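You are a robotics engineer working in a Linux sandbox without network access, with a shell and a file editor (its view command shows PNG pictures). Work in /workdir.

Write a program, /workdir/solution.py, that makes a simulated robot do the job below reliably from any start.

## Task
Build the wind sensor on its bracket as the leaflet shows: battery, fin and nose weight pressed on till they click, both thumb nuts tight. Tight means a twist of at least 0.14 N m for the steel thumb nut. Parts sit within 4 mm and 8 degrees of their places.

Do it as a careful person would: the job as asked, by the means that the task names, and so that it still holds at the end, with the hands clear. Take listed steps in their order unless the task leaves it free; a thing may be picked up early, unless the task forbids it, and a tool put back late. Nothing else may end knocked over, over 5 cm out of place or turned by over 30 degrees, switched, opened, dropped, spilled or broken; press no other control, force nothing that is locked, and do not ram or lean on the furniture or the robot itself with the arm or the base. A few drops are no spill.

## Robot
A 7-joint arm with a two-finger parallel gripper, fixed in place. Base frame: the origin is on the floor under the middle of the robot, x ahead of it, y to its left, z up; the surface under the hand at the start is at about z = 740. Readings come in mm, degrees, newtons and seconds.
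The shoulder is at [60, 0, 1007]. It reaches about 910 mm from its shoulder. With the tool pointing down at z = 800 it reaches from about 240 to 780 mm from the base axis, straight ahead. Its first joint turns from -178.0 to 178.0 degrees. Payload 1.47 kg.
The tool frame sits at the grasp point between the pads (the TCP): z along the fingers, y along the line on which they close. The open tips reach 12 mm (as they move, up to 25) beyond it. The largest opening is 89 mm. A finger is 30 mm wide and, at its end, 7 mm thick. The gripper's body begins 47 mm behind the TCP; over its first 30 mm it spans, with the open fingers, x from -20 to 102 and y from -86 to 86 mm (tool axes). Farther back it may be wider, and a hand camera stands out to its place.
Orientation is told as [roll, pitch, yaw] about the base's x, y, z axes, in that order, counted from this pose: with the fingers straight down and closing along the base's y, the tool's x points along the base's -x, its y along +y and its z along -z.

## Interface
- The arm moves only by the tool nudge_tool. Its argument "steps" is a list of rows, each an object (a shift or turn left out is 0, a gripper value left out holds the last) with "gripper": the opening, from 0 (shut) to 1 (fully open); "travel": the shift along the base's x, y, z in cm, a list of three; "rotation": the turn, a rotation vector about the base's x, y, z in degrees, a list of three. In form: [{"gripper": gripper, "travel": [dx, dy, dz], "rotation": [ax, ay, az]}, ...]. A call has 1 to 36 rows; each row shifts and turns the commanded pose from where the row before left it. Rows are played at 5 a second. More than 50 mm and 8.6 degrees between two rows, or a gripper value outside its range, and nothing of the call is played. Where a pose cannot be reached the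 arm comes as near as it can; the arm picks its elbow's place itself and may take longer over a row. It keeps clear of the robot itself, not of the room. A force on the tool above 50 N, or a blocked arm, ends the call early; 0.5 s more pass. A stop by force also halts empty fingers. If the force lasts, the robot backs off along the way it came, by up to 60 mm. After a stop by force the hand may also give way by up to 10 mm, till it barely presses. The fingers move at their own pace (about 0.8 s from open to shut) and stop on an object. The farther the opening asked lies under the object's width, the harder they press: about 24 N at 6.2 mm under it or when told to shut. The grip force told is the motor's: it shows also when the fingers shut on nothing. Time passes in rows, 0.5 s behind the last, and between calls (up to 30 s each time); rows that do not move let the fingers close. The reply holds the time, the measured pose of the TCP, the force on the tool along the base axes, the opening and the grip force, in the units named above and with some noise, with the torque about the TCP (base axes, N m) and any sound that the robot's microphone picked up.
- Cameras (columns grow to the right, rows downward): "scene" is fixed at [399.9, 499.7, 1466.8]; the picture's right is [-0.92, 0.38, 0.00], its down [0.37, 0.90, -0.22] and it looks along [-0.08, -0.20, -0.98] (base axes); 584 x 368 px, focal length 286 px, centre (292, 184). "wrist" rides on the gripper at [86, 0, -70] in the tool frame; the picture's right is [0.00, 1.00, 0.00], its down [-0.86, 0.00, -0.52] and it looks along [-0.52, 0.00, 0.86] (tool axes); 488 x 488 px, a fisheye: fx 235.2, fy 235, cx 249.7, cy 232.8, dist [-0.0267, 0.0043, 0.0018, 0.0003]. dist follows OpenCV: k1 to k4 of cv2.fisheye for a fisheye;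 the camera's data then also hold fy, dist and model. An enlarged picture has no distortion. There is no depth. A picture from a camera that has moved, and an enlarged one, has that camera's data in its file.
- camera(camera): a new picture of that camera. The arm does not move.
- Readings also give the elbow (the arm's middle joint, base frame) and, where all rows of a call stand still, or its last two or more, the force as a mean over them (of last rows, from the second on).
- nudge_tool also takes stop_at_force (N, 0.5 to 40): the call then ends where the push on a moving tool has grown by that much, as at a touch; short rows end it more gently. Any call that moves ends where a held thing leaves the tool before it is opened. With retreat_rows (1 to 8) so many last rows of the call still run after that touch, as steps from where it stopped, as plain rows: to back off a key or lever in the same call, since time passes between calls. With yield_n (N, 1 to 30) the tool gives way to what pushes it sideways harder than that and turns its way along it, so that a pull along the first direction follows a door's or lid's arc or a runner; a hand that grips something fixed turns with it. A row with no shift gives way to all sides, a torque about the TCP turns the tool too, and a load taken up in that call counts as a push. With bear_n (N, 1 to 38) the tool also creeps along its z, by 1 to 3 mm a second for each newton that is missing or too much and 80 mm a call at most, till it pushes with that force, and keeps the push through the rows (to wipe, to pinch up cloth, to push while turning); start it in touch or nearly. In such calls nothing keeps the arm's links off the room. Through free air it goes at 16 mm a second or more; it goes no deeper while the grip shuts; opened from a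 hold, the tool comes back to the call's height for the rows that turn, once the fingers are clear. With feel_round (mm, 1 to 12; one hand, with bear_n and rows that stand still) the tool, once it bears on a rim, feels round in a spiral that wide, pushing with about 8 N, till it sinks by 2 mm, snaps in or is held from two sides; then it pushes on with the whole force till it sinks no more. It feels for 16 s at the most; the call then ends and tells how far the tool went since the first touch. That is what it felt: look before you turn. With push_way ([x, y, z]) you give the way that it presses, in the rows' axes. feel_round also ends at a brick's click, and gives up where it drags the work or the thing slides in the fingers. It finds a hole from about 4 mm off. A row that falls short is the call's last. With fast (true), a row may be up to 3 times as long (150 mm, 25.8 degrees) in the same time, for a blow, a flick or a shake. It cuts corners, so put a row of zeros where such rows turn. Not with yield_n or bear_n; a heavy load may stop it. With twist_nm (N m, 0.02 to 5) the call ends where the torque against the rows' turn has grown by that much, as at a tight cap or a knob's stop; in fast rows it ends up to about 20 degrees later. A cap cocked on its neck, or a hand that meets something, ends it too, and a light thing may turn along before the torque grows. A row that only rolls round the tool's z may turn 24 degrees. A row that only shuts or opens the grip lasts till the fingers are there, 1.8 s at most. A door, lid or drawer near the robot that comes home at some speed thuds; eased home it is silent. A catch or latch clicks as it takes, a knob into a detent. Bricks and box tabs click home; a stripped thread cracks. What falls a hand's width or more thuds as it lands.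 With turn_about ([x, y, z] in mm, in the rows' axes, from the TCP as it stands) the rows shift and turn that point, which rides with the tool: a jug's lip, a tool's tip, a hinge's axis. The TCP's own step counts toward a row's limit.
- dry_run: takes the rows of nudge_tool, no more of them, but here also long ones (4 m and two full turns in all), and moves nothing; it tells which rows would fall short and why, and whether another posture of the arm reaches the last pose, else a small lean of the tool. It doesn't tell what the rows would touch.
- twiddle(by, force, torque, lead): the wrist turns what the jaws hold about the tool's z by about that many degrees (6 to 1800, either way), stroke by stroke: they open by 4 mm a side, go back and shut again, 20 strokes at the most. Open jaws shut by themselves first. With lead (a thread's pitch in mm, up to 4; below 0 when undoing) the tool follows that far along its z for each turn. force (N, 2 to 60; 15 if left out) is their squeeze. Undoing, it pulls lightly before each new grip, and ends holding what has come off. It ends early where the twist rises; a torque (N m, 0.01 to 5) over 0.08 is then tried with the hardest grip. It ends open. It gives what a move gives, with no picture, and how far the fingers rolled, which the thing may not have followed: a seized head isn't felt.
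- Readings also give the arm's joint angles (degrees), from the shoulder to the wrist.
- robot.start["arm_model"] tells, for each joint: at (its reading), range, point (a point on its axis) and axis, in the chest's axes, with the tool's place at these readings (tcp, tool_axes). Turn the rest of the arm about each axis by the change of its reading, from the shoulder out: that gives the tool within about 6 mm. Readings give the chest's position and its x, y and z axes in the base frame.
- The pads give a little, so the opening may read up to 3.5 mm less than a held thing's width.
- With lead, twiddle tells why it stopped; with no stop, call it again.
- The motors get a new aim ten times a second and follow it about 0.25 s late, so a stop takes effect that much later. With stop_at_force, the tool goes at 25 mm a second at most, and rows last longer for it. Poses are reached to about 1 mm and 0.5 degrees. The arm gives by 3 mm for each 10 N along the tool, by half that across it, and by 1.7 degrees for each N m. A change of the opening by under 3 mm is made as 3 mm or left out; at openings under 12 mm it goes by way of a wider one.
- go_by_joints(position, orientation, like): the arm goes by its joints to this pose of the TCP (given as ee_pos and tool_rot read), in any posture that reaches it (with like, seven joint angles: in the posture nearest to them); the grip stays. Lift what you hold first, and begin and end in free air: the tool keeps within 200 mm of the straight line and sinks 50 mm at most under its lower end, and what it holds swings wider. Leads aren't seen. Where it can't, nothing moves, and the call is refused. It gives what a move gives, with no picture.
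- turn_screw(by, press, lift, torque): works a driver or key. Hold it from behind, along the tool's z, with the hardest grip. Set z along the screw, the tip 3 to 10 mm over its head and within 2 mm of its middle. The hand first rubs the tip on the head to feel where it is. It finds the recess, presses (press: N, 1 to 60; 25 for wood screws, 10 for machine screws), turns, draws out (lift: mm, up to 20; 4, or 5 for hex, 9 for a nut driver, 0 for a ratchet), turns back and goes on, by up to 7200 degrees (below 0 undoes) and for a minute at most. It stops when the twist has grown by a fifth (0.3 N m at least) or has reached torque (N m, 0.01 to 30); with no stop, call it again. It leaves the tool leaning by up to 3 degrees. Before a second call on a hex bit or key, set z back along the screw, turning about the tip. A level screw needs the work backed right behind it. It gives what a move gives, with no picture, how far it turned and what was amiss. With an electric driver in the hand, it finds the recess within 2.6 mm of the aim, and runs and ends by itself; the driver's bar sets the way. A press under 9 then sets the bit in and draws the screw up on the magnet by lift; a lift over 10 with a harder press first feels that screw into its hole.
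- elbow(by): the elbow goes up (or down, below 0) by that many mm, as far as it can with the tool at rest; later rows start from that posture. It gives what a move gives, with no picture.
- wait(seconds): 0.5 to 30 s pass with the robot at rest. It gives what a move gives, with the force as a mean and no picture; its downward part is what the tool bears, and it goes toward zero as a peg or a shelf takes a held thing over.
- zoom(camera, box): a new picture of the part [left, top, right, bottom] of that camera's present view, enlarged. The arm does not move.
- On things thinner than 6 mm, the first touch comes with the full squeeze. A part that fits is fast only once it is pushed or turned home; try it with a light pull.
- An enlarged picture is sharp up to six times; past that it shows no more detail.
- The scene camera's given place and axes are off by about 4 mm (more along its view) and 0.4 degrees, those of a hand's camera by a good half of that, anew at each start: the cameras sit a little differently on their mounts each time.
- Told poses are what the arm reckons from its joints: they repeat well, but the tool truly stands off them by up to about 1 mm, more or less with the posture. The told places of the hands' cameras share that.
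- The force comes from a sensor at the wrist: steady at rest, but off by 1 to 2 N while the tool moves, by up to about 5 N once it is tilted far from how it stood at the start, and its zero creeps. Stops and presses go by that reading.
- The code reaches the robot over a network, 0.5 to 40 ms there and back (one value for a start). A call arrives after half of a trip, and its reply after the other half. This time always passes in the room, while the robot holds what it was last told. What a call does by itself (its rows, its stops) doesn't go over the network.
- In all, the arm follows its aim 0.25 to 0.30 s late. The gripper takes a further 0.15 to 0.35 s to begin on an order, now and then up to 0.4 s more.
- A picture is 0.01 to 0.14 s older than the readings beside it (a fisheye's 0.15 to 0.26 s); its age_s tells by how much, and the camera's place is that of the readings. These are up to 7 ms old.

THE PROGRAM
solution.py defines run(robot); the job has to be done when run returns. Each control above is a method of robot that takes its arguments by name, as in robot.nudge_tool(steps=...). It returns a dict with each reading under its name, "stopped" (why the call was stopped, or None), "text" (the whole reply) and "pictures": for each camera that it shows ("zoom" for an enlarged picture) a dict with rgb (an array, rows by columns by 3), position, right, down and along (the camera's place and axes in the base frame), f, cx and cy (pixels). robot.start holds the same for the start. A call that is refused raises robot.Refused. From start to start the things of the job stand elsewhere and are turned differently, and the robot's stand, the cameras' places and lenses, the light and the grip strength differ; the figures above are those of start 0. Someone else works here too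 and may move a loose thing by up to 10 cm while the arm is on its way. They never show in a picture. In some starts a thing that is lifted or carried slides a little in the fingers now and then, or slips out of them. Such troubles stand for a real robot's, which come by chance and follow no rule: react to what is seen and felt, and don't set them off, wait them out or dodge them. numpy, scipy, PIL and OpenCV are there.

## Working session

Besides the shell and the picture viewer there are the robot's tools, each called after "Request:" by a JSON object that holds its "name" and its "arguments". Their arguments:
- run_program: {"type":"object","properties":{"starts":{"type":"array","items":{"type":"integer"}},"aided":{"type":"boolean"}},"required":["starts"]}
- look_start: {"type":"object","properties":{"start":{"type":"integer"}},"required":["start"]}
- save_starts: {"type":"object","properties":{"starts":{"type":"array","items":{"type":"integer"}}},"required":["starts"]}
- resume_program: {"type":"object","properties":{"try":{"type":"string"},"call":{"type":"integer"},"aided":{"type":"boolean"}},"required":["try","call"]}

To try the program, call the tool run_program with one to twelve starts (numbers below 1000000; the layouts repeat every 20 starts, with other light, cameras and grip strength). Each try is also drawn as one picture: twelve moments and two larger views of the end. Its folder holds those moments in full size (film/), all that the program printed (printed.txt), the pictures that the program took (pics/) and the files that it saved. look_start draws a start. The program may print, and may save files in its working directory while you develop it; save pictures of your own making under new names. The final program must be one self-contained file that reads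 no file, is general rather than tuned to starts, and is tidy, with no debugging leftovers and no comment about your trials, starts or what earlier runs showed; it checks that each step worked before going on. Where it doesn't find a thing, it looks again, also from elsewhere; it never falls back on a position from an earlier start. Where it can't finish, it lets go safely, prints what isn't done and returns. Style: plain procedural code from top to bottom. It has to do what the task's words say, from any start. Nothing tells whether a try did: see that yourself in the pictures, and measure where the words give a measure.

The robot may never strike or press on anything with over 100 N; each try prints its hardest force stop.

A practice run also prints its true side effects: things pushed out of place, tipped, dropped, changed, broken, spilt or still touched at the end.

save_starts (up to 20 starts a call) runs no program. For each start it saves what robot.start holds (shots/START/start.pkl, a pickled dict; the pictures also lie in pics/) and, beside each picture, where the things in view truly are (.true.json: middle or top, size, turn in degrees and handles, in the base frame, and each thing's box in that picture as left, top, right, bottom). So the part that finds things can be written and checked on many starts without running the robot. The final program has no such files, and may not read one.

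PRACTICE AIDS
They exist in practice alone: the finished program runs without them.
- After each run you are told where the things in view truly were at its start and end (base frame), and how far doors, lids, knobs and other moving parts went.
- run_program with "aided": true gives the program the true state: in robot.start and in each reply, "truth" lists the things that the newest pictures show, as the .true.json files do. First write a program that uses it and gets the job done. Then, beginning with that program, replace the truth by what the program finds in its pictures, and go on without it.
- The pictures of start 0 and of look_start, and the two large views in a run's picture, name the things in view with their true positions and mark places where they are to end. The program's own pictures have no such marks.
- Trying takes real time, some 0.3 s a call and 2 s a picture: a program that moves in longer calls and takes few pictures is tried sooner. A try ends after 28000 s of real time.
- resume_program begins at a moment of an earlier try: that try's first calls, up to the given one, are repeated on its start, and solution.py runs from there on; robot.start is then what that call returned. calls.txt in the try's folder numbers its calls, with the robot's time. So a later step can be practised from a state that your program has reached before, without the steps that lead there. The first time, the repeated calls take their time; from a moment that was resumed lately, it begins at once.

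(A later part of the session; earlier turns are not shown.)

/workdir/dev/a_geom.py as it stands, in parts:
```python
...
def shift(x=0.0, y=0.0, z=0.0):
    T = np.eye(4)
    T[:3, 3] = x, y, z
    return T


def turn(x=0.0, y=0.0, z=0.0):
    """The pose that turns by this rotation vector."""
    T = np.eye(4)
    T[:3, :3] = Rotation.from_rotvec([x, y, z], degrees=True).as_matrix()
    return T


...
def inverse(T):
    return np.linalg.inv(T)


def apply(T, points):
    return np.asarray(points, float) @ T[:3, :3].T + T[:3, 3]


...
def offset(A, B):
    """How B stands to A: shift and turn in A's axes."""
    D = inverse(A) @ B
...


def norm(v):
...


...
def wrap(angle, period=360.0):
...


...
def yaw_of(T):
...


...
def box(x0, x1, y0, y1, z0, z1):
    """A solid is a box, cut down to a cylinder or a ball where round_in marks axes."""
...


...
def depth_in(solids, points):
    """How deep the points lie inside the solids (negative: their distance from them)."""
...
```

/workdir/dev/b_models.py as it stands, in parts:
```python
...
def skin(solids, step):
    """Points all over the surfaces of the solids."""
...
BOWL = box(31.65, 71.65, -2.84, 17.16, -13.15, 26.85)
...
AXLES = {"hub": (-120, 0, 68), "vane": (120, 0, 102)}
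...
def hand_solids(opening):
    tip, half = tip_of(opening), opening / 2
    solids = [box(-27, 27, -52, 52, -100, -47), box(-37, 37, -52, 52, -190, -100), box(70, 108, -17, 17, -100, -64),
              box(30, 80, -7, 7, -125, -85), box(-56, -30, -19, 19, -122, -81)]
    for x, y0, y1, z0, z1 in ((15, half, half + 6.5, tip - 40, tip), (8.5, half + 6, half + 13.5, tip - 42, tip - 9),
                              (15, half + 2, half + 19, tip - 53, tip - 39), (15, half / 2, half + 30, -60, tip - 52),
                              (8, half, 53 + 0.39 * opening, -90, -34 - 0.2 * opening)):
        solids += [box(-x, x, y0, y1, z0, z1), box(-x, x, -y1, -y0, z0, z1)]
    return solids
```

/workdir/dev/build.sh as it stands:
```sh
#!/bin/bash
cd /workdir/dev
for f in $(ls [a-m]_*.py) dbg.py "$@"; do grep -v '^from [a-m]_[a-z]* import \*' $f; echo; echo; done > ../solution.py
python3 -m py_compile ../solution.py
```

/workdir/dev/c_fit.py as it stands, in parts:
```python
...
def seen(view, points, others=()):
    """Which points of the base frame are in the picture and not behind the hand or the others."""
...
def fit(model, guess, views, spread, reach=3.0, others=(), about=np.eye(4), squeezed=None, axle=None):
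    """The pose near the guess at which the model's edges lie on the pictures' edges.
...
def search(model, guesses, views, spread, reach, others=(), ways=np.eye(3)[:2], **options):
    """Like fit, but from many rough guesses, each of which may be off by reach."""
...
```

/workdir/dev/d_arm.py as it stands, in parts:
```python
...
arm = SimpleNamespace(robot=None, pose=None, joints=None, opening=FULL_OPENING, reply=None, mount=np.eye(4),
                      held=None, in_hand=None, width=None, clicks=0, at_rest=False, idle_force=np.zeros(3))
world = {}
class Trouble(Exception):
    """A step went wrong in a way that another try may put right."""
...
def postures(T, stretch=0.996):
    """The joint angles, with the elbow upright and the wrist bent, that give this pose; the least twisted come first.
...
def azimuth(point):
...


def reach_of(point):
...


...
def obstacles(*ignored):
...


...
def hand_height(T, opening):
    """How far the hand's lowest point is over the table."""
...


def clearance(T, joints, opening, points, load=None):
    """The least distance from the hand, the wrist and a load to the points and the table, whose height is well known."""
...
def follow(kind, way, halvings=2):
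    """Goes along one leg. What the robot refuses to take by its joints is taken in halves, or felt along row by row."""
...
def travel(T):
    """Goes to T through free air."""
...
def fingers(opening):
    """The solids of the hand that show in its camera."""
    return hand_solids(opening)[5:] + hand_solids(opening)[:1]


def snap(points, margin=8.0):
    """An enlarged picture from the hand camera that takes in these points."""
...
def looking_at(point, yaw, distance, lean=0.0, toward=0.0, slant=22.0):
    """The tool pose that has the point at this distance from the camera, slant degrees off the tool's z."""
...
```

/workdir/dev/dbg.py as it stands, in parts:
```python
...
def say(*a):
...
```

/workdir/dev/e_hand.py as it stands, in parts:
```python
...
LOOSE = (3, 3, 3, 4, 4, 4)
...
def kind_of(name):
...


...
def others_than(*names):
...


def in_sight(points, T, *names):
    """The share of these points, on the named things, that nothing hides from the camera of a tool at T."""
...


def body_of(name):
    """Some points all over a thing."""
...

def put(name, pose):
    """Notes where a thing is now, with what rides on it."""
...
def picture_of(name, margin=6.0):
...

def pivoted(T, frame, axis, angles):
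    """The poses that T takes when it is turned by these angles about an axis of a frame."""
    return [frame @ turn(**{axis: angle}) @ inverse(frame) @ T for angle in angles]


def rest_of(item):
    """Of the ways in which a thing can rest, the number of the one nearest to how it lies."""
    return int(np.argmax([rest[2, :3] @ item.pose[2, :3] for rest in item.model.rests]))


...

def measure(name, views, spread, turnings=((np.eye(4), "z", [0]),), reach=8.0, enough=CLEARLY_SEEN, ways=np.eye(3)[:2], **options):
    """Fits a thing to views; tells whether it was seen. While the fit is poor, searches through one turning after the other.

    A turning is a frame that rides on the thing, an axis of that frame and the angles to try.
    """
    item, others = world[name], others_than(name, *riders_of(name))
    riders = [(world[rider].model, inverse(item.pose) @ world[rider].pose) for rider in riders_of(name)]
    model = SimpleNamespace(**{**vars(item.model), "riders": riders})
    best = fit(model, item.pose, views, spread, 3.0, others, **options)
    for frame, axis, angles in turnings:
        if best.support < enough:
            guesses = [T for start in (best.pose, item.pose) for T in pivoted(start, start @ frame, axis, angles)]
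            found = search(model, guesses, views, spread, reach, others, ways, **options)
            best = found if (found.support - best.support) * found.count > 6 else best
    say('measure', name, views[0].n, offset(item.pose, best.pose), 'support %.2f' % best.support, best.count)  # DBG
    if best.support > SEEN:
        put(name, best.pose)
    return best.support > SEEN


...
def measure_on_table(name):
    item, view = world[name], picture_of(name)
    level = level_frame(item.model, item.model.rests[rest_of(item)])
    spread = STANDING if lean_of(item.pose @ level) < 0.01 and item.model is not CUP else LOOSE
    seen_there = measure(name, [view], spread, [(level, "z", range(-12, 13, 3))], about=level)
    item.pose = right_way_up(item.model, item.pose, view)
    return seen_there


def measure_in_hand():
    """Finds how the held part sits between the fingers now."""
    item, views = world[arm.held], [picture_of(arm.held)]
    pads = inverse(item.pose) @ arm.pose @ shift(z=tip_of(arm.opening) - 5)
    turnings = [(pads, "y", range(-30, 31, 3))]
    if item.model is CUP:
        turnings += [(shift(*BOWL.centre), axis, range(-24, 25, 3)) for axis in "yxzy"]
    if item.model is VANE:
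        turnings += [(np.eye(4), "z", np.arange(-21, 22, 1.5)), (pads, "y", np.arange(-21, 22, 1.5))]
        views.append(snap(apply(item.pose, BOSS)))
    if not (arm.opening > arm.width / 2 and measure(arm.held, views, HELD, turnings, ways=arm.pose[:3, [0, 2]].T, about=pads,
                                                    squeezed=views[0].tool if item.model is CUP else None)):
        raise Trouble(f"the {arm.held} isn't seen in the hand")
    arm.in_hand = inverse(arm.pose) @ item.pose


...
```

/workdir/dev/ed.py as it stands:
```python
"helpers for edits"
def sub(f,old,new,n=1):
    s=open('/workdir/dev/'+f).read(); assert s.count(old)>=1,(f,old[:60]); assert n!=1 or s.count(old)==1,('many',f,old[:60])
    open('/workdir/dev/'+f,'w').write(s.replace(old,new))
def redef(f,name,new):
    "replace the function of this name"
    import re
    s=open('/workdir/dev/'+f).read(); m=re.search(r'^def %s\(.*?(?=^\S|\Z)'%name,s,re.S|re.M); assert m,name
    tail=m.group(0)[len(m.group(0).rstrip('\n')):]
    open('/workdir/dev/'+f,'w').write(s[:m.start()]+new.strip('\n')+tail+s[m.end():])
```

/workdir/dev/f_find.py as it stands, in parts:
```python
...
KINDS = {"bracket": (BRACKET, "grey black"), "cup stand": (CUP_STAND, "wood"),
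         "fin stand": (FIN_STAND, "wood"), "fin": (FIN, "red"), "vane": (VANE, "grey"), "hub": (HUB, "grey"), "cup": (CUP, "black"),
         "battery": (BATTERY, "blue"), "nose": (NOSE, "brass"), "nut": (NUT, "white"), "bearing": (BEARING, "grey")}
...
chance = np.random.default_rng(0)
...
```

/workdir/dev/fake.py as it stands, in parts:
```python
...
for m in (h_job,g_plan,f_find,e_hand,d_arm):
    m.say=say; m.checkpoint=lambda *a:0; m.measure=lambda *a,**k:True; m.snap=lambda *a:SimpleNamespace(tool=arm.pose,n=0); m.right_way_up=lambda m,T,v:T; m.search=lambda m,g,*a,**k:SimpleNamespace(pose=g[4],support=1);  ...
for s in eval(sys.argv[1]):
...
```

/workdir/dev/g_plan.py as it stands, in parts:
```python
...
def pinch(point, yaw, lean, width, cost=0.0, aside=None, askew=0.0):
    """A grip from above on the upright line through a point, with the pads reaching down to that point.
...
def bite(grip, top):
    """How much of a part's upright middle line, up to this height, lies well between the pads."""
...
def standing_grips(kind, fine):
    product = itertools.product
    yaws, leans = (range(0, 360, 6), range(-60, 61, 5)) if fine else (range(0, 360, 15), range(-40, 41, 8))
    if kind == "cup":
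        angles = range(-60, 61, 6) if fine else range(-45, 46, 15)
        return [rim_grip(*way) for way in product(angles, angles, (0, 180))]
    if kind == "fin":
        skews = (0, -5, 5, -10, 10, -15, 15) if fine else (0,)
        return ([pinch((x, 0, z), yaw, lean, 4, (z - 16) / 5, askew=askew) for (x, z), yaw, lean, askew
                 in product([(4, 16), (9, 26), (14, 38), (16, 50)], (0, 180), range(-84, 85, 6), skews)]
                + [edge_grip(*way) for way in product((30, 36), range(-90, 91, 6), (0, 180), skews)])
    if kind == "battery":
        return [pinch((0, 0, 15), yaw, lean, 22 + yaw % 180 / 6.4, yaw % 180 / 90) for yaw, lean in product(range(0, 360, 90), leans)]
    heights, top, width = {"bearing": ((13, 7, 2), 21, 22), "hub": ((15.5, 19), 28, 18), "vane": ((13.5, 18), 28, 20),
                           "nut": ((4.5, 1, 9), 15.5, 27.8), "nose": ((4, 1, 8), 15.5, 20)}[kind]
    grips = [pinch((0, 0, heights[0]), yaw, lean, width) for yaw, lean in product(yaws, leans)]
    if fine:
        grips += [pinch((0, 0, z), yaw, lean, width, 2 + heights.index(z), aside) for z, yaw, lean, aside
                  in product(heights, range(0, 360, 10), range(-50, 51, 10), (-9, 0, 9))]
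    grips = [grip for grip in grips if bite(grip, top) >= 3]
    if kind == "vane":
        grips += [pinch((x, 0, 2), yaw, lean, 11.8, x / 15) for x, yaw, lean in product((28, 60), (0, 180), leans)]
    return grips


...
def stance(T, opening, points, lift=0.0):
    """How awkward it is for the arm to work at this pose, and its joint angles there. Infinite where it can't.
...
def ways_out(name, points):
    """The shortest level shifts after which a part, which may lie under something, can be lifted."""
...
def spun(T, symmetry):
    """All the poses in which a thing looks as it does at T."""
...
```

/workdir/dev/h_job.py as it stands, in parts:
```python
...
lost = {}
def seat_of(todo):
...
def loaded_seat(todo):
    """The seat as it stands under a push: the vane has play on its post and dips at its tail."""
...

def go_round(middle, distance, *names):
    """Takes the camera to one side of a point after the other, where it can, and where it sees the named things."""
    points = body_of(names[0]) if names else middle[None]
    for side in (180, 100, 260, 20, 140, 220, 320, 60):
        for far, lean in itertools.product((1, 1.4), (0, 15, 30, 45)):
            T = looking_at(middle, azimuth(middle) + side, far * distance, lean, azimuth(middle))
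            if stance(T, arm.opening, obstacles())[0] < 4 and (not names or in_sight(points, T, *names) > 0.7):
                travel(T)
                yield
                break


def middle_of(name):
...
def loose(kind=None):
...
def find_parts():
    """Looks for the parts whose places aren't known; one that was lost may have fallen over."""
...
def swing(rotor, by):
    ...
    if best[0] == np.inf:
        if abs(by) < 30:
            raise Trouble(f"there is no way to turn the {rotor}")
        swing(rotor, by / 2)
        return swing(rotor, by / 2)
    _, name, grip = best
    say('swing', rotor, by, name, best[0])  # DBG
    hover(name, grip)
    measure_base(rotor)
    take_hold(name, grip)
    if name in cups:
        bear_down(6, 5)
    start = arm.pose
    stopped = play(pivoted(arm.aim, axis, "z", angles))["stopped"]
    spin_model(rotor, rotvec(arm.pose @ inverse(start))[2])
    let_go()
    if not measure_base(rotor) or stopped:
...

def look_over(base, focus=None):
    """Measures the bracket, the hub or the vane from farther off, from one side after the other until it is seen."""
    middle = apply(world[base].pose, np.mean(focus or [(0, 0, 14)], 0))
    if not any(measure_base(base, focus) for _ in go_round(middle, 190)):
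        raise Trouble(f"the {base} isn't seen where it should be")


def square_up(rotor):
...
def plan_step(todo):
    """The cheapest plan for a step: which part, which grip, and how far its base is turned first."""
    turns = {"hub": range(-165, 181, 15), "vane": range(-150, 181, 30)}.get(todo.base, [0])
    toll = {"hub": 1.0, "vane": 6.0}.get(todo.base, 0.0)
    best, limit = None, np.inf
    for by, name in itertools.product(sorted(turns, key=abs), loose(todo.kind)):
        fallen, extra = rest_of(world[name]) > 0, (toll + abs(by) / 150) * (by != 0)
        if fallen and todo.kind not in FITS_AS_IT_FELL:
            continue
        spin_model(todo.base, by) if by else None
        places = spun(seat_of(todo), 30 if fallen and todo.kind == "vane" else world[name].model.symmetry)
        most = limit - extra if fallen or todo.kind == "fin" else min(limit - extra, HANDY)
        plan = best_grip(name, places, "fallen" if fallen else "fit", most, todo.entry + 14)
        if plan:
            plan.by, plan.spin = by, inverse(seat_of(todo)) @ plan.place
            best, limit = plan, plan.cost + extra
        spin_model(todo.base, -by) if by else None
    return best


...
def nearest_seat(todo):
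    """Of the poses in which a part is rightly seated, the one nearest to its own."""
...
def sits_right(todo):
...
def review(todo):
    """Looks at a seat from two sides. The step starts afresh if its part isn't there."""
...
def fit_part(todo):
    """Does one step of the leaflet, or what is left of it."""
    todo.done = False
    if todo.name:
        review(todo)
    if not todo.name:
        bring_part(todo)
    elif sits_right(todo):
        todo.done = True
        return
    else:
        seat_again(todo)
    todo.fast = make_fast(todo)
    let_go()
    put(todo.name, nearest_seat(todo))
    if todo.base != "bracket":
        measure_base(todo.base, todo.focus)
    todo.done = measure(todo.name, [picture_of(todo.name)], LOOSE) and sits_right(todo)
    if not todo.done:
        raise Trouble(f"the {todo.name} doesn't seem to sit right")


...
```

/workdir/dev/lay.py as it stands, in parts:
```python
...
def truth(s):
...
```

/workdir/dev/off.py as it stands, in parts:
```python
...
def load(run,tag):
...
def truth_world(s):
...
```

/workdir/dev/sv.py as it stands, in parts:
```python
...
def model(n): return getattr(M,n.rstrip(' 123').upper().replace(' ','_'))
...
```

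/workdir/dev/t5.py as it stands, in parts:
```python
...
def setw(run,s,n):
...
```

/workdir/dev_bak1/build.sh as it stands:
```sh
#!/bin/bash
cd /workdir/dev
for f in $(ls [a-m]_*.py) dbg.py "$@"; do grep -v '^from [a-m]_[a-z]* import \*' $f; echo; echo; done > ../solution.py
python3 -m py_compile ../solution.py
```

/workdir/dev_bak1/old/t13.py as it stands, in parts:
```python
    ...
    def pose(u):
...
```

```bash
cd /workdir/dev; cat > p1.py <<'E'
from ed import *
redef('e_hand.py','pivoted','''
def pivoted(T, frame, axis, angles):
    """The poses that T takes when it is turned by these angles about an axis of a frame."""
    return [frame @ turn(**{axis: angle}) @ inverse(frame) @ T for angle in angles]


def turns(frame, axis, angles):
    return pivoted(np.eye(4), frame, axis, angles)
''')
sub('e_hand.py','''turnings=((np.eye(4), "z", [0]),)''','''turnings=([np.eye(4)],)''')
sub('e_hand.py','''    A turning is a frame that rides on the thing, an axis of that frame and the angles to try.
''','''    A turning is a list of moves to try on the thing, in its own axes.
''')
sub('e_hand.py','''    for frame, axis, angles in turnings:
        if best.support < enough:
            guesses = [T for start in (best.pose, item.pose) for T in pivoted(start, start @ frame, axis, angles)]
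''','''    for moves in turnings:
        if best.support < enough:
            guesses = [start @ move for start in (best.pose, item.pose) for move in moves]
''')
sub('e_hand.py','''[(level, "z", range(-12, 13, 3))]''','''[turns(level, "z", range(-12, 13, 3))]''')
sub('e_hand.py','''[(pads, "y", range(-30, 31, 3))]''','''[turns(pads, "y", range(-30, 31, 3))]''')
sub('e_hand.py','''[(shift(*BOWL.centre), axis, range(-24, 25, 3)) for''','''[turns(shift(*BOWL.centre), axis, range(-24, 25, 3)) for''')
sub('e_hand.py','''[(np.eye(4), "z", np.arange(-21, 22, 1.5)), (pads, "y", np.arange(-21, 22, 1.5))]''','''[turns(np.eye(4), "z", np.arange(-21, 22, 1.5)), turns(pads, "y", np.arange(-21, 22, 1.5))]''')
redef('e_hand.py','measure_base','''
def measure_base(base, focus=None, any_way=False):
    """Measures the bracket, or the hub or the vane with what rides on it, from where the hand is."""
    item, middle = world[base], shift(z=14)
    views = [] if focus is None else [snap(apply(item.pose, focus), 6)]
    if base == "bracket":
        return measure(base, views, (2, 2, 0.5, 0, 0, 0), reach=4, enough=0.75)
    fine, length = (1, 128) if base == "vane" else (3, 28)
    turnings = [[turn(z=yaw) @ nod for yaw in range(-span, span + 1, fine) for nod in turns(middle, "y", nods)]
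                for span, nods in [(3, range(-6, 7, 2)), (30, (-3, 0, 3))] + any_way * [(180, [0])]]
    whole = snap(item.pose[:3, 3], length + 14) if any_way else picture_of(base, 14)
    return measure(base, [whole] + views, (0.8, 0.8, 0.6, 1, 1.5, 3), turnings, 1.25, 0.75,
                   about=middle, axle=apply(world["bracket"].pose, AXLES[base]))
''')
redef('h_job.py','go_round','''
def go_round(middle, distance, *names):
    """Takes the camera to one side of a point after the other, where it can, and where it sees the named things."""
    points = body_of(names[0]) if names else middle[None]
    for side in np.array([180, 100, 260, 20, 140, 220, 320, 60]) + chance.uniform(-15, 15):
        for far, lean in itertools.product((1, 1.4), (0, 15, 30, 45)):
            T = looking_at(middle, azimuth(middle) + side, far * distance, lean, azimuth(middle))
            if stance(T, arm.opening, obstacles())[0] < 4 and (not names or in_sight(points, T, *names) > 0.7):
                travel(T)
                yield
                break
''')
redef('h_job.py','look_over','''
def look_over(base, focus=None):
    """Measures the bracket, the hub or the vane from farther off, from one side after the other until it is seen."""
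    middle = apply(world[base].pose, np.mean(focus or [(0, 0, 14)], 0))
    if not any(measure_base(base, focus, i > 0) for i, _ in enumerate(go_round(middle, 190))):
        raise Trouble(f"the {base} isn't seen where it should be")
''')
redef('h_job.py','review','''
def is_at_seat(todo):
    """Looks at a seat from two sides; tells whether its part is there, however it sits."""
    name, seat, views = todo.name, seat_of(todo), []
    item = world.setdefault(name, SimpleNamespace(model=KINDS[todo.kind][0], pose=seat))
    item.base = None
    for _ in itertools.islice(go_round(apply(seat, item.model.skin.mean(0)), 170), 2):
        measure_base(todo.base, todo.focus)
        item.pose = item.pose if name in AXLES else nearest_seat(todo)
        if name in AXLES:
            measure_base(name, any_way=True)
        views.append(picture_of(name, 16))
    seat = nearest_seat(todo)
    guesses = [seat @ shift(z=z) @ turn(x, y) for z in range(0, int(todo.entry) + 9, 4) for x in (-10, 0, 10) for y in (-10, 0, 10)]
    fits = [fit(item.model, item.pose, views, LOOSE, 3, others_than(name)), search(item.model, guesses, views, LOOSE, 2.5, others_than(name))]
    found = max(fits, key=lambda found: found.support)
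    say('review', name, views[0].n, offset(seat, found.pose), found.support)  # DBG
    if found.support > 0.65:
        item.pose, item.base = found.pose, todo.base
    else:
        lost.setdefault(name, world.pop(name).pose[:3, 3])
    return name in world
''')
sub('h_job.py','''    if todo.name:
        review(todo)
    if not todo.name:
''','''    if todo.name and (todo.name in loose() or not is_at_seat(todo)):
        find_parts()
        todo.name = None
    if not todo.name:
''')
sub('h_job.py','''    todo.done = measure(todo.name, [picture_of(todo.name)], LOOSE) and sits_right(todo)
''','''    seen_there = measure_base(todo.name) if todo.name in AXLES else measure(todo.name, [picture_of(todo.name)], LOOSE)
    todo.done = seen_there and sits_right(todo)
''')
sub('h_job.py','''        item.pose = item.pose if name in AXLES else nearest_seat(todo)
        if name in AXLES:
            measure_base(name, any_way=True)
''','''        if not (name in AXLES and measure_base(name, any_way=True)):
            put(name, nearest_seat(todo))
''')
E
python3 p1.py; cat > t6.py <<'E'
from t5 import *
for n in (100,102,104):
    v=setw('034',13,n); e_hand.snap=lambda *a:v; e_hand.come_to_rest=lambda:0
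    for by in (0,20,100):
        v=setw('034',13,n); world['vane'].pose=world['vane'].pose@turn(z=by); t=time.time()
        measure_base('vane',None,by>30); print(time.time()-t)
E
python3 t6.py
```

```text
measure vane 100 [-0.41 -0.17 -0.04  0.55  2.25  2.34] support 0.88 354
0.7377645969390869
measure vane 100 [ -0.44  -0.03  -0.03   0.93   2.14 -17.65] support 0.88 354
3.0036098957061768
measure vane 100 [ -0.1    0.43  -0.03   2.35   1.16 -97.64] support 0.88 354
6.716017484664917
measure vane 102 [-0.18 -0.58 -0.03 -0.32  2.11  2.25] support 0.83 434
0.7355990409851074
measure vane 102 [ -0.36  -0.48  -0.03   0.05   2.14 -17.74] support 0.83 434
2.9566125869750977
measure vane 102 [ -0.54   0.27  -0.04   1.58   1.82 -97.73] support 0.83 434
6.552237510681152
measure vane 104 [-0.21 -0.15  0.08  0.39  2.05  2.33] support 0.89 352
0.7098095417022705
measure vane 104 [ -0.25  -0.07   0.09   0.74   1.97 -17.66] support 0.89 352
2.810029983520508
measure vane 104 [ -0.11   0.23   0.08   2.06   1.16 -97.65] support 0.89 352
7.0045387744903564
```

```bash
cd /workdir/dev; ./build.sh; sed -i 's/m.search=lambda m,g,\*a,\*\*k:SimpleNamespace(pose=g\[4\],support=1);/m.search=lambda m,g,*a,**k:SimpleNamespace(pose=g[4],support=1); m.fit=lambda m,g,*a,**k:SimpleNamespace(pose=g,support=.9);/' fake.py; export OMP_NUM_THREADS=1; (timeout 560 python3 fake.py '[10,0,1,2,3,4,5,6,7,8]' > /tmp/f1.txt 2>&1 &  timeout 560 python3 fake.py '[9,11,12,13,14,15,16,17,18,19]' > /tmp/f2.txt 2>&1; wait); cat /tmp/f1.txt /tmp/f2.txt | cut -c1-700
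```

```text
10 42s aside cup 2 2 1 [590  71 749] 90|aside nut 2 12 7 [434 205 741] 0|battery 4 0 0|bearing 1 2 0 0|bearing 2 4 2 0|hub 0 0 0|cup 2 1 0 0|cup 1 2 0 -30|swing hub -30 cup 2 3|cup 3 2 0 -120|swing hub -120 cup 1 3|swing hub 30 cup 1 3|vane 4 3 0|nut 1 1 0 0|nut 2 5 5 0|nose 4 3 0|fin 17 12 0
0 40s aside cup 2 0 0 [ 98 448 749] 90|battery 4 1 0|bearing 1 2 0 0|bearing 2 2 0 0|hub 0 0 0|cup 1 1 0 0|cup 2 2 0 -60|swing hub -60 cup 1 3|cup 3 2 1 165|swing hub 165 cup 1 3|swing hub 15 cup 3 3|vane 2 2 0|nut 1 1 0 0|nut 2 1 0 0|aside nose 10 5 [541 130 741] 0|nose 1 0 0|fin 4 2 0
1 57s aside cup 2 0 0 [241 468 749] 90|aside nut 2 6 3 [ 520 -290  741] 0|aside nose 8 2 [ 560 -190  741] 0|battery 5 2 0|bearing 1 2 0 0|bearing 2 2 0 0|hub 0 0 0|cup 2 1 0 -45|swing hub -45 hub 0|cup 3 5 3 -165|swing hub -165 cup 2 4|aside cup 1 6 5 [320 416 749] 90|cup 1 2 0 -75|swing hub -75 cup 2 3|swing hub 45 cup 2 3|vane 0 0 0|nut 1 1 0 0|nut 2 0 0 0|nose 1 0 0|fin 1 0 0
2 39s battery 4 0 0|bearing 1 2 0 0|bearing 2 2 0 0|hub 0 0 0|cup 1 2 0 150|swing hub 150 hub 0|cup 3 2 1 -105|swing hub -105 cup 1 3|cup 2 3 1 -120|swing hub -120 cup 1 3|swing hub -45 cup 2 3|vane 0 0 0|nut 2 1 0 0|aside nut 1 5 5 [390 373 741] 0|nut 1 0 0 0|nose 3 2 0|fin 1 0 0
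3 62s aside nut 2 9 2 [555  85 741] 0|aside nose 6 4 [236 466 741] 0|battery 4 0 0|bearing 1 2 0 0|bearing 2 4 2 0|hub 0 0 0|cup 3 2 0 120|swing hub 120 hub 0|cup 2 2 0 -30|swing hub -30 cup 3 3|cup 1 2 1 150|swing hub 150 cup 2 3|vane 2 2 0|nut 1 1 0 0|nut 2 2 2 0|nose 1 0 0|fin 12 10 0
4 33s aside cup 2 5 4 [599  79 749] 90|battery 4 0 0|bearing 1 2 0 0|bearing 2 2 0 0|hub 0 0 0|cup 3 1 0 0|cup 2 1 0 -90|swing hub -90 cup 3 3|cup 1 2 0 -120|swing hub -120 cup 2 3|swing hub -30 cup 1 3|vane 0 0 0|nut 2 1 0 0|nut 1 3 0 0|nose 2 2 0|fin 2 0 0
5 41s aside cup 3 0 0 [343 448 749] 90|battery 4 0 0|bearing 1 2 0 0|bearing 2 6 3 0|hub 0 0 0|cup 3 1 0 0|cup 1 2 0 -105|swing hub -105 cup 3 3|cup 2 4 1 -30|swing hub -30 cup 1 3|swing hub 15 cup 1 3|vane 2 0 0 [ 30 -52   0]|nut 1 1 0 0|nut 2 0 0 0|nose 1 0 0|fin 26 20 30|swing vane 30 vane 2|swing vane -30 vane 2
6 51s battery 5 0 0|bearing 1 2 0 0|bearing 2 8 5 0|hub 1 0 0 [15  0  0]|cup 2 1 0 -75|swing hub -75 hub 0|cup 3 2 0 -75|swing hub -75 cup 2 3|cup 1 2 0 180|swing hub 180 cup 3 3|swing hub -30 cup 1 3|vane 0 0 0|nut 1 3 2 0|nut 2 3 2 0|nose 1 0 0|fin 1 0 0
7 57s aside cup 1 3 3 [200 453 749] 90|battery 4 0 0|bearing 1 2 0 0|bearing 2 2 0 0|hub 0 0 0|cup 2 1 0 120|swing hub 120 hub 0|cup 3 2 0 -30|swing hub -30 cup 2 3|cup 1 2 0 150|swing hub 150 cup 3 3|vane 0 0 0|nut 1 1 0 0|aside nut 2 7 3 [561 -30 741] 0|nut 2 0 0 0|nose 1 0 0|fin 12 10 0
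8 43s aside cup 2 10 6 [517 256 749] 90|aside cup 3 0 0 [560  57 749] 90|battery 4 1 0|bearing 1 2 0 0|bearing 2 2 0 0|hub 0 0 0|cup 2 1 0 0|cup 3 2 0 -60|swing hub -60 cup 2 3|cup 1 2 0 180|swing hub 180 cup 2 4|vane 0 0 0|nut 1 1 0 0|nut 2 0 0 0|nose 5 5 0|fin 13 10 0
9 348s aside cup 1 10 8 [213 471 749] 90|aside bearing 2 0 0 [503 -10 741] 0|aside bearing 1 0 0 [578 -94 741] 0|aside nut 1 3 2 [557  65 741] 0|aside nut 1 0 0 [557  65 741] 0|battery 4 0 0|aside nut 1 0 0 [557  65 741] 0|aside nut 1 0 0 [556  65 741] 0|aside nut 1 0 0 [556  65 741] 0|aside nut 1 0 0 [556  65 741] 0|bearing 1 2 0 0|aside nut 1 0 0 [578 -93 741] 0|TROUBLE there is no way to take the nose|TROUBLE there is no way to take the nose|TROUBLE there is no way to take the nose|TROUBLE there is no way to take the nose|TROUBLE there is no way to take the nose|TROUBLE there is no way to take the nose|TROUBLE there is no way to take the nose|TROUBLE there is no way to take the nose|FAILE
11 64s aside cup 2 0 0 [485 329 749] 90|aside cup 3 7 4 [382 369 749] 90|battery 4 0 0|bearing 1 2 0 0|bearing 2 2 0 0|aside hub 19 12 [542 111 741] 0|hub 0 0 0|cup 2 2 0 75|swing hub 75 hub 0|cup 3 2 0 -120|swing hub -120 cup 2 3|cup 1 3 0 -120|swing hub -120 cup 3 3|swing hub 45 cup 2 3|vane 0 0 0|nut 2 1 0 0|nut 1 1 0 0|nose 4 3 0|fin 6 4 0
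12 38s aside cup 3 1 1 [438 276 749] 90|aside nut 2 2 0 [ 460 -210  741] 0|battery 4 0 0|bearing 1 2 0 0|bearing 2 4 2 0|hub 0 0 0|cup 1 1 0 0|cup 3 2 0 -30|swing hub -30 cup 1 3|cup 2 2 0 135|swing hub 135 cup 3 3|swing hub 15 cup 2 3|vane 4 3 0|nut 1 1 0 0|nut 2 0 0 0|nose 1 0 0|fin 5 4 0
13 64s aside nut 2 1 0 [516  62 741] 0|battery 5 0 0|bearing 1 2 0 0|bearing 2 2 0 0|hub 0 0 0|cup 2 1 0 120|swing hub 120 hub 0|cup 1 2 0 -30|swing hub -30 cup 2 3|cup 3 2 0 -120|swing hub -120 cup 1 3|swing hub 30 cup 1 3|vane 0 0 0|nut 1 1 0 0|nut 2 0 0 0|nose 3 0 90|swing vane 90 vane 2|fin 29 22 -60|swing vane -60 vane 2|swing vane -30 vane 2
```

```bash
cd /workdir/dev; cat top.py; export OMP_NUM_THREADS=1; (timeout 900 python3 fake.py '[14,15,16,17,18,19]' > /tmp/f2.txt 2>&1 &) ; python3 - <<'E'
from off import *
from h_job import *
truth_world(9)
B=world['bracket'].pose
print(B[:3,3],yaw_of(B))
for n,i in world.items(): print(n,i.pose[:3,3],apply(inverse(B),i.pose[:3,3]),'r',round(reach_of(i.pose[:3,3])),'az',round(azimuth(i.pose[:3,3])))
E
```

```text
from off import *
def topview(size=520,half=330,centre=None):
    c=world['bracket'].pose[:2,3] if centre is None else centre; im=np.full((size,size,3),255,np.uint8); k=size/2/half
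    px=lambda p:(int(size/2-(p[1]-c[1])*k),int(size/2-(p[0]-c[0])*k))
    for r in (500,600,700,800): cv2.circle(im,px(arm.shoulder),int(r*k),(200,200,255))
    for n,i in world.items():
        for p in apply(i.pose,i.model.skin):
            h=int(np.clip((p[2]-740)*2,0,220)); cv2.circle(im,px(p),1,(h,120,220-h),-1)
    for n,i in world.items(): cv2.putText(im,n,px(i.pose[:3,3]),0,.4,(0,0,0))
    return im
if __name__=='__main__':
    ims=[]
    for s in eval(sys.argv[1]):
        truth_world(s); im=topview(); cv2.putText(im,str(s),(5,20),0,.7,(255,0,0)); ims.append(im)
    sheet(ims,3,'top')
[636.03 170.37 740.  ] -45.00000000000001
bracket [636.03 170.37 740.  ] [0. 0. 0.] r 601 az 16
leaflet [765.48 442.32 740.  ] [-100.76  283.83    0.  ] r 833 az 32
bearing 1 [609. -12. 740.] [ 109.84 -148.07    0.  ] r 549 az -1
bearing 2 [602.  56. 740.] [  56.81 -104.94    0.  ] r 545 az 6
hub [479. 233. 740.] [-155.32  -66.76    0.  ] r 479 az 29
cup 1 [456.09 368.76 751.39] [-267.52   13.04   11.39] r 541 az 43
cup 2 [552.16 353.81 747.39] [-189.02   70.41    7.39] r 606 az 36
cup 3 [351.04 345.64 747.39] [-325.45  -77.59    7.39] r 452 az 50
vane [503.1  137.99 740.  ] [ -71.1  -116.89    0.  ] r 464 az 17
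fin [925.09 133.04 757.  ] [230.79 178.    17.  ] r 875 az 9
nose [664. 113. 740.] [ 60.35 -20.79   0.  ] r 614 az 11
battery [636. 263. 740.] [-65.52  65.47   0.  ] r 633 az 25
nut 1 [802. 113. 740.] [157.93  76.79   0.  ] r 750 az 9
nut 2 [717. 274. 740.] [-16.02 130.53   0.  ] r 712 az 23
cup stand [364. 432. 740.] [-377.35   -7.36    0.  ] r 528 az 55
fin stand [925.09 133.04 740.  ] [230.79 178.     0.  ] r 875 az 9
```

Request:
{"name": "look_start", "arguments": {"start": 9}}

```text
time_s: 0.0
ee_pos: [325.1, 423.5, 1131.7]
tool_rot: [0.0, 0.0, 0.0]
wrist_force: [0.0, 0.0, 0.0]
moment: [0.0, 0.0, 0.0]
width: 88.8
grasp_force: 0.1
joint angles: [57.8, 6.1, 0.2, 82.6, 0.0, 91.4, -122.0]
elbow: [103.8, 70.0, 1292.8]
chest position: [0.1, -0.1, 1007.1]
chest axes: [[1.0, 0.0, 0.0], [0.0, 1.0, 0.0], [0.0, 0.0, 1.0]]
pictures: runs/036_start9/pics/000_scene.png, runs/036_start9/pics/000_wrist.png
```

View /workdir/runs/036_start9/pics/000_scene.png

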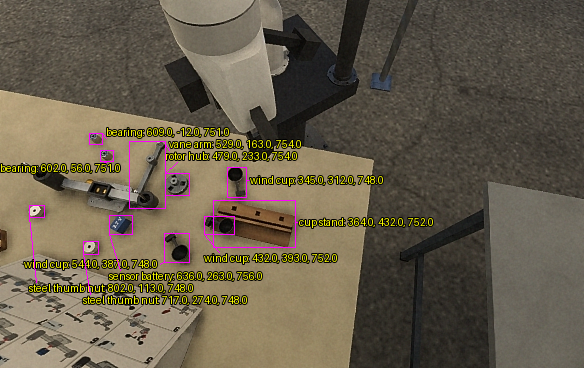

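```bash
cd /workdir/dev; python3 - <<'E'
import pickle,cv2,numpy as np
s=pickle.load(open('/workdir/shots/9/start.pkl','rb'))
im=np.asarray(s['pictures']['scene']['rgb'],np.uint8)
cv2.imwrite('/workdir/pics/a.png',cv2.resize(im[20:260,60:380],None,fx=3.5,fy=3.5,interpolation=cv2.INTER_CUBIC)[...,::-1])
import lay
for t in lay.truth(9): print(t['name'],t['centre'],t['foot_top_z'])
E
```

```text
bearing [609.0, -12.0, 751.0] [740.0, 762.0]
bearing [602.0, 56.0, 751.0] [740.0, 762.0]
rotor hub [479.0, 233.0, 754.0] [740.0, 768.0]
wind cup [432.0, 393.0, 752.0] [730.0, 774.0]
wind cup [544.0, 387.0, 748.0] [730.0, 767.0]
wind cup [345.0, 312.0, 748.0] [730.0, 767.0]
vane arm [529.0, 163.0, 754.0] [740.0, 768.0]
tail fin [931.0, 132.0, 787.0] [745.0, 829.0]
nose weight [664.0, 113.0, 751.0] [740.0, 762.0]
sensor battery [636.0, 263.0, 756.0] [740.0, 772.0]
steel thumb nut [802.0, 113.0, 748.0] [740.0, 756.0]
steel thumb nut [717.0, 274.0, 748.0] [740.0, 756.0]
cup stand [364.0, 432.0, 752.0] [740.0, 763.0]
```

View /workdir/pics/a.png

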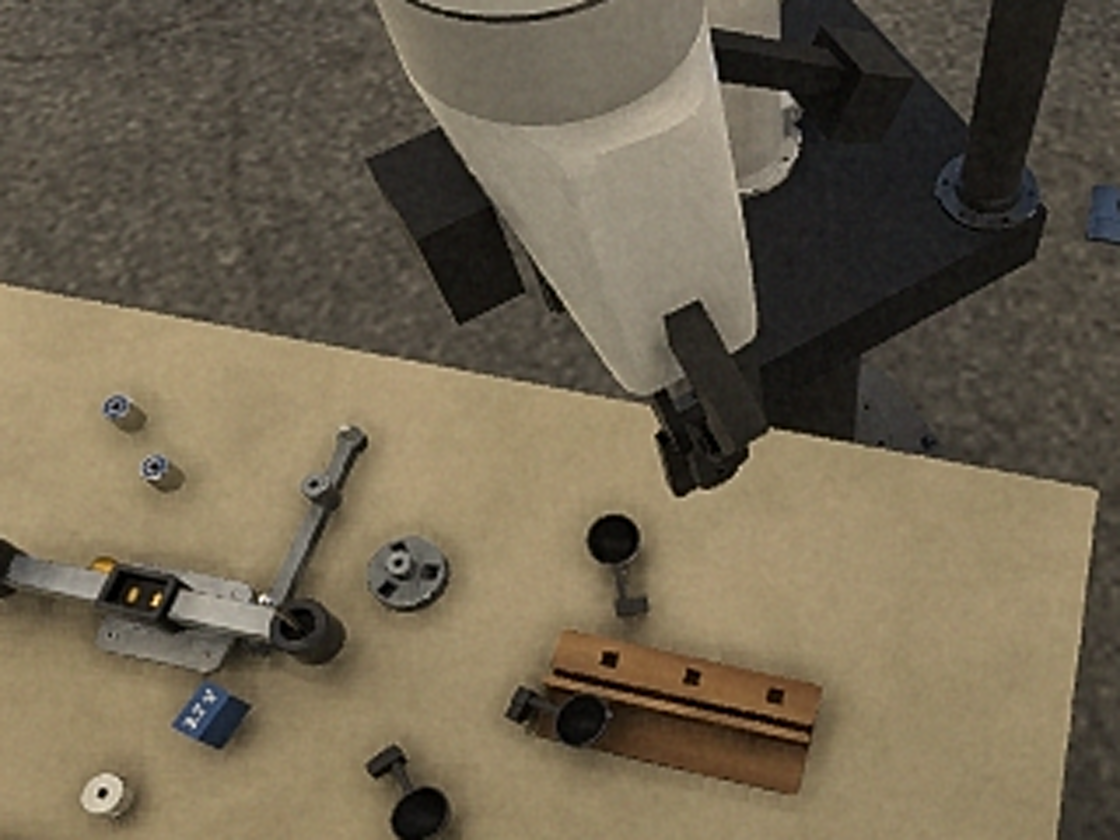

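```bash
cd /workdir/dev; cat > t7.py <<'E'
from off import *
from h_job import *
s,name=int(sys.argv[1]),sys.argv[2]
truth_world(s)
for i in world.values(): i.base=None
for n in sys.argv[3:]: world.pop(n)
item=world[name]; pts=obstacles(name); pts=pts[norm(pts-item.pose[:3,3])<300]
B=world['bracket'].pose
top,width={'nose':(15.5,20),'nut':(15.5,27.8),'bearing':(21,22)}[kind_of(name)]
rng=np.random.default_rng(0); res=[]; t=time.time()
for k in range(30000):
    z,yaw,lean,aside=rng.uniform(1,11),rng.uniform(0,360),rng.uniform(-70,70),rng.uniform(-11,11)
    g=pinch((0,0,z),yaw,lean,width,0,aside)
    if bite(g,top)<3: continue
    T=item.pose@g.tool
    if hand_height(T,33)<.4: continue
    gaps=[-depth_in(hand_solids(o),apply(inverse(T),pts[norm(pts-T[:3,3])<130])).max() for o in (width+13,width+8)]
    if gaps[1]>0.5: res.append((gaps[0],gaps[1],z,wrap(yaw+yaw_of(item.pose)-yaw_of(B)),lean,aside,bite(g,top),stance(T,width+8,pts)[0]))
res.sort(key=lambda r:-r[1]); print(time.time()-t,len(res)); print(np.array(res[:25])); print(ways_out(name,obstacles(name)))
E
OMP_NUM_THREADS=1 python3 t7.py 9 nose; cat /tmp/f2.txt | cut -c1-600
```

```text
128.07480764389038 18
[[   1.68    2.66    7.62   78.2    -6.67   10.89    4.      5.51]
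 [   1.67    2.39    8.43   78.     -8.38    8.4     3.      5.66]
 [   1.3     2.12    9.77   76.35   -4.29    9.61    3.      6.06]
 [   1.74    1.99    6.84 -100.68   12.7    -8.04    3.      4.14]
 [   0.85    1.85    8.89   73.04   -2.4    10.86    5.      6.48]
 [   1.91    1.68    5.87   85.03  -10.85    9.68    4.      5.68]
 [   0.7     1.42    7.78 -102.14    9.06   -7.24    3.5     4.46]
 [   0.76    1.39    6.7  -105.93    6.45   -9.2     5.5     4.45]
 [   0.48    1.25    7.74 -102.86    6.95   -7.71    4.5     4.55]
 [   1.51    1.22    4.81  -86.43   18.87   -5.91    3.      4.91]
 [   1.16    0.97    6.22   75.4    -6.14    9.6     6.       inf]
 [   0.18    0.95    7.93   66.56   -7.79   10.92    3.5      inf]
 [   0.99    0.76    5.96   80.01   -7.47    7.61    6.       inf]
 [  -0.15    0.72    7.25   72.91   -0.57   10.25    7.5      inf]
 [   0.76    0.63    5.95   70.01   -7.57   10.94    5.5      inf]
 [   0.67    0.62    5.81 -110.61   11.63  -10.91    3.5      inf]
 [   0.85    0.62    5.77   86.41  -15.9     3.38    4.       inf]
 [   0.85    0.52    5.54   91.97  -20.77    1.83    3.       inf]]
[array([ -7.5 , -12.99,   0.  ]), array([ -0., -15.,   0.]), array([  7.5 , -12.99,   0.  ]), array([-15.  , -25.98,   0.  ]), array([ -0., -30.,   0.]), array([ 15.  , -25.98,   0.  ]), array([-22.5 , -38.97,   0.  ]), array([ -0., -45.,   0.])]
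14 49s aside cup 3 8 4 [214 490 749] 90|battery 4 0 0|bearing 1 2 0 0|bearing 2 2 0 0|hub 3 3 0|cup 3 1 0 120|swing hub 120 hub 0|cup 1 2 1 -105|swing hub -105 cup 3 3|cup 2 11 5 0|swing hub -15 cup 1 3|vane 0 0 0|nut 1 1 0 0|nut 2 0 0 0|nose 2 2 0|fin 19 12 -120|swing vane -120 vane 1|swing vane 120 vane 1
15 50s aside nose 5 4 [150 492 741] 0|battery 4 0 0|bearing 1 2 0 0|bearing 2 2 0 0|hub 0 0 0|cup 1 1 0 105|swing hub 105 hub 0|cup 2 5 0 -15|swing hub -15 cup 1 3|cup 3 2 0 135|swing hub 135 cup 2 3|swing hub 15 cup 3 3|vane 0 0 0|nut 1 1 0 0|nut 2 0 0 0|nose 1 0 0|fin 13 7 0
16 38s aside cup 1 3 2 [ 16 534 749] 90|battery 4 0 0|bearing 1 2 0 0|bearing 2 2 0 0|hub 0 0 0|cup 2 1 0 0|cup 1 2 0 -60|swing hub -60 cup 2 3|cup 3 2 0 -120|swing hub -120 cup 1 3|swing hub 60 cup 2 3|vane 0 0 0|nut 2 1 0 0|nut 1 2 0 0|nose 1 0 0|fin 1 0 60|swing vane 60 vane 0|swing vane -60 vane 2
17 52s aside cup 3 2 1 [530 -25 749] 90|aside nose 4 2 [ 640 -154  741] 0|battery 4 0 0|bearing 1 2 0 0|bearing 2 2 0 0|hub 0 0 0|cup 2 1 0 0|cup 3 2 0 -30|swing hub -30 cup 2 3|cup 1 2 0 150|swing hub 150 cup 3 3|vane 0 0 0|nut 2 1 0 0|nut 1 9 5 0|nose 1 0 0|fin 22 17 -30|swing vane -30 vane 0|swing vane 30 vane 1
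```

```bash
cd /workdir/dev; cat > p1.py <<'E'
from ed import *
sub('b_models.py','''    solids = [box(-27, 27, -52, 52, -100, -47), box(-37, 37, -52, 52, -190, -100), box(70, 108, -17, 17, -100, -64),
              box(30, 80, -7, 7, -125, -85), box(-56, -30, -19, 19, -122, -81)]
''','''    solids = [box(-27, 27, -52, 52, -100, -77), box(-37, 37, -52, 52, -190, -100), box(70, 108, -17, 17, -100, -64),
              box(30, 80, -7, 7, -125, -85), box(-56, -30, -19, 19, -122, -81), box(-20.5, 20.5, -52, 52, -100, -47)]
''')
sub('d_arm.py','''hand_solids(opening)[5:] + hand_solids(opening)[:1]''','''hand_solids(opening)[5:]''')
sub('g_plan.py','''                  in product(heights, range(0, 360, 10), range(-50, 51, 10), (-9, 0, 9))]
''','''                  in [*product(heights, range(0, 360, 10), range(-50, 51, 10), (-9, 0, 9)),
                      *product(heights, range(0, 360, 6), range(-15, 16, 5), (-11, 11))]]
''')
sub('g_plan.py','''2 + heights.index(z), aside)''','''2 + heights.index(z) + 0.6 * max(0, abs(aside) - 9), aside)''')
E
python3 p1.py; grep -n "fingers(" *.py; export OMP_NUM_THREADS=1; timeout 500 python3 fake.py '[9]' | cut -c1-700;  cat /tmp/f2.txt | tail -2 | cut -c1-600
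```

```text
d_arm.py:297:    view.blockers = [(fingers(arm.opening), view.tool)]
d_arm.py:301:def fingers(opening):
9 92s aside cup 1 10 8 [213 471 749] 90|aside nose 11 6 [ -8 -13   0] [502  -8 741] 0|battery 4 0 0|bearing 1 2 0 0|bearing 2 2 0 0|hub 0 0 0|cup 3 1 0 0|cup 2 2 0 -90|swing hub -90 cup 3 3|cup 1 2 0 -120|swing hub -120 cup 2 3|swing hub -30 cup 3 3|vane 1 0 0 [-15 -26   0]|nut 2 1 0 0|nut 1 10 6 0|nose 1 0 0|fin 27 21 0
18 63s aside bearing 2 7 4 [ 357 -394  741] 0|battery 4 0 0|bearing 1 2 0 0|bearing 2 2 0 0|hub 0 0 0|cup 3 1 0 0|cup 1 2 0 -30|swing hub -30 cup 3 3|cup 2 2 0 120|swing hub 120 cup 1 3|swing hub 30 cup 2 3|vane 5 4 0 [ -8 -13   0]|nut 1 1 0 0|nut 2 0 0 0|nose 6 3 0|fin 16 12 0
19 62s aside bearing 1 8 4 [496 243 741] 0|aside cup 1 0 0 [598  16 749] 90|aside nose 3 3 [ 339 -194  741] 0|battery 4 0 0|bearing 1 2 0 0|bearing 2 2 0 0|hub 0 0 0|cup 1 1 0 0|cup 3 1 0 -165|swing hub -165 cup 1 4|cup 2 3 1 0|swing hub 45 cup 3 3|vane 1 0 0|nut 1 1 0 0|nut 2 0 0 0|nose 1 0 0|fin 7 6 0|TROUBLE no free way for the hand|fin 1 1 0
```

```bash
cd /workdir/dev; cat > t8.py <<'E'
import sys; sys.argv=['','[]']
exec(open('fake.py').read())
old=h_job.travel
def tr(T):
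    try: old(T)
    except Trouble:
        pts=obstacles(); print('from',arm.pose[:3,3],arm.joints,'gap',clearance(arm.pose,arm.joints,arm.opening,pts,arm.held),arm.held)
        print('to',T[:3,3],[(j,clearance(T,j,arm.opening,pts,arm.held)) for j in postures(T,.999)]); traceback.print_stack(limit=3); raise
h_job.travel=e_hand.travel=tr
sys.argv=['',"[19]"]
src=open('fake.py').read(); exec(src[src.index('for s in eval'):])
E
OMP_NUM_THREADS=1 python3 t8.py | cut -c1-400
```

```text
from [ 471.2  -550.33  841.38] [-51.49  49.94   0.    64.48  -6.33  63.6   72.21] gap 8.000000000000028 fin
to [ 521.99 -538.82  947.56] []
19 74s aside bearing 1 7 4 [496 243 741] 0|aside cup 1 0 0 [598  16 749] 90|aside nose 3 3 [ 339 -194  741] 0|battery 4 0 0|bearing 1 2 0 0|bearing 2 2 0 0|hub 0 0 0|cup 1 1 0 0|cup 3 1 0 -165|swing hub -165 cup 1 4|cup 2 3 1 0|swing hub 45 cup 3 3|vane 1 0 0|nut 1 1 0 0|nut 2 0 0 0|nose 1 0 0|fin 7 6 0|TROUBLE no free way for the hand|fin 1 1 0  File "/workdir/dev/h_job.py", line 369, in bring_part
    lower_into(todo, plan.spin)
  File "/workdir/dev/h_job.py", line 325, in lower_into
    travel(over(todo.entry + 14))
  File "/workdir/dev/t8.py", line 8, in tr
    print('to',T[:3,3],[(j,clearance(T,j,arm.opening,pts,arm.held)) for j in postures(T,.999)]); traceback.print_stack(limit=3); raise
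```

```bash
cd /workdir/dev; cat > p1.py <<'E'
from ed import *
sub('h_job.py','places = spun(seat_of(todo), 30','places = spun(loaded_seat(todo), 30')
sub('h_job.py','plan.by, plan.spin = by, inverse(seat_of(todo)) @ plan.place','plan.by, plan.spin = by, inverse(loaded_seat(todo)) @ plan.place')
E
python3 p1.py; ./build.sh
```

```text
(no output)
```

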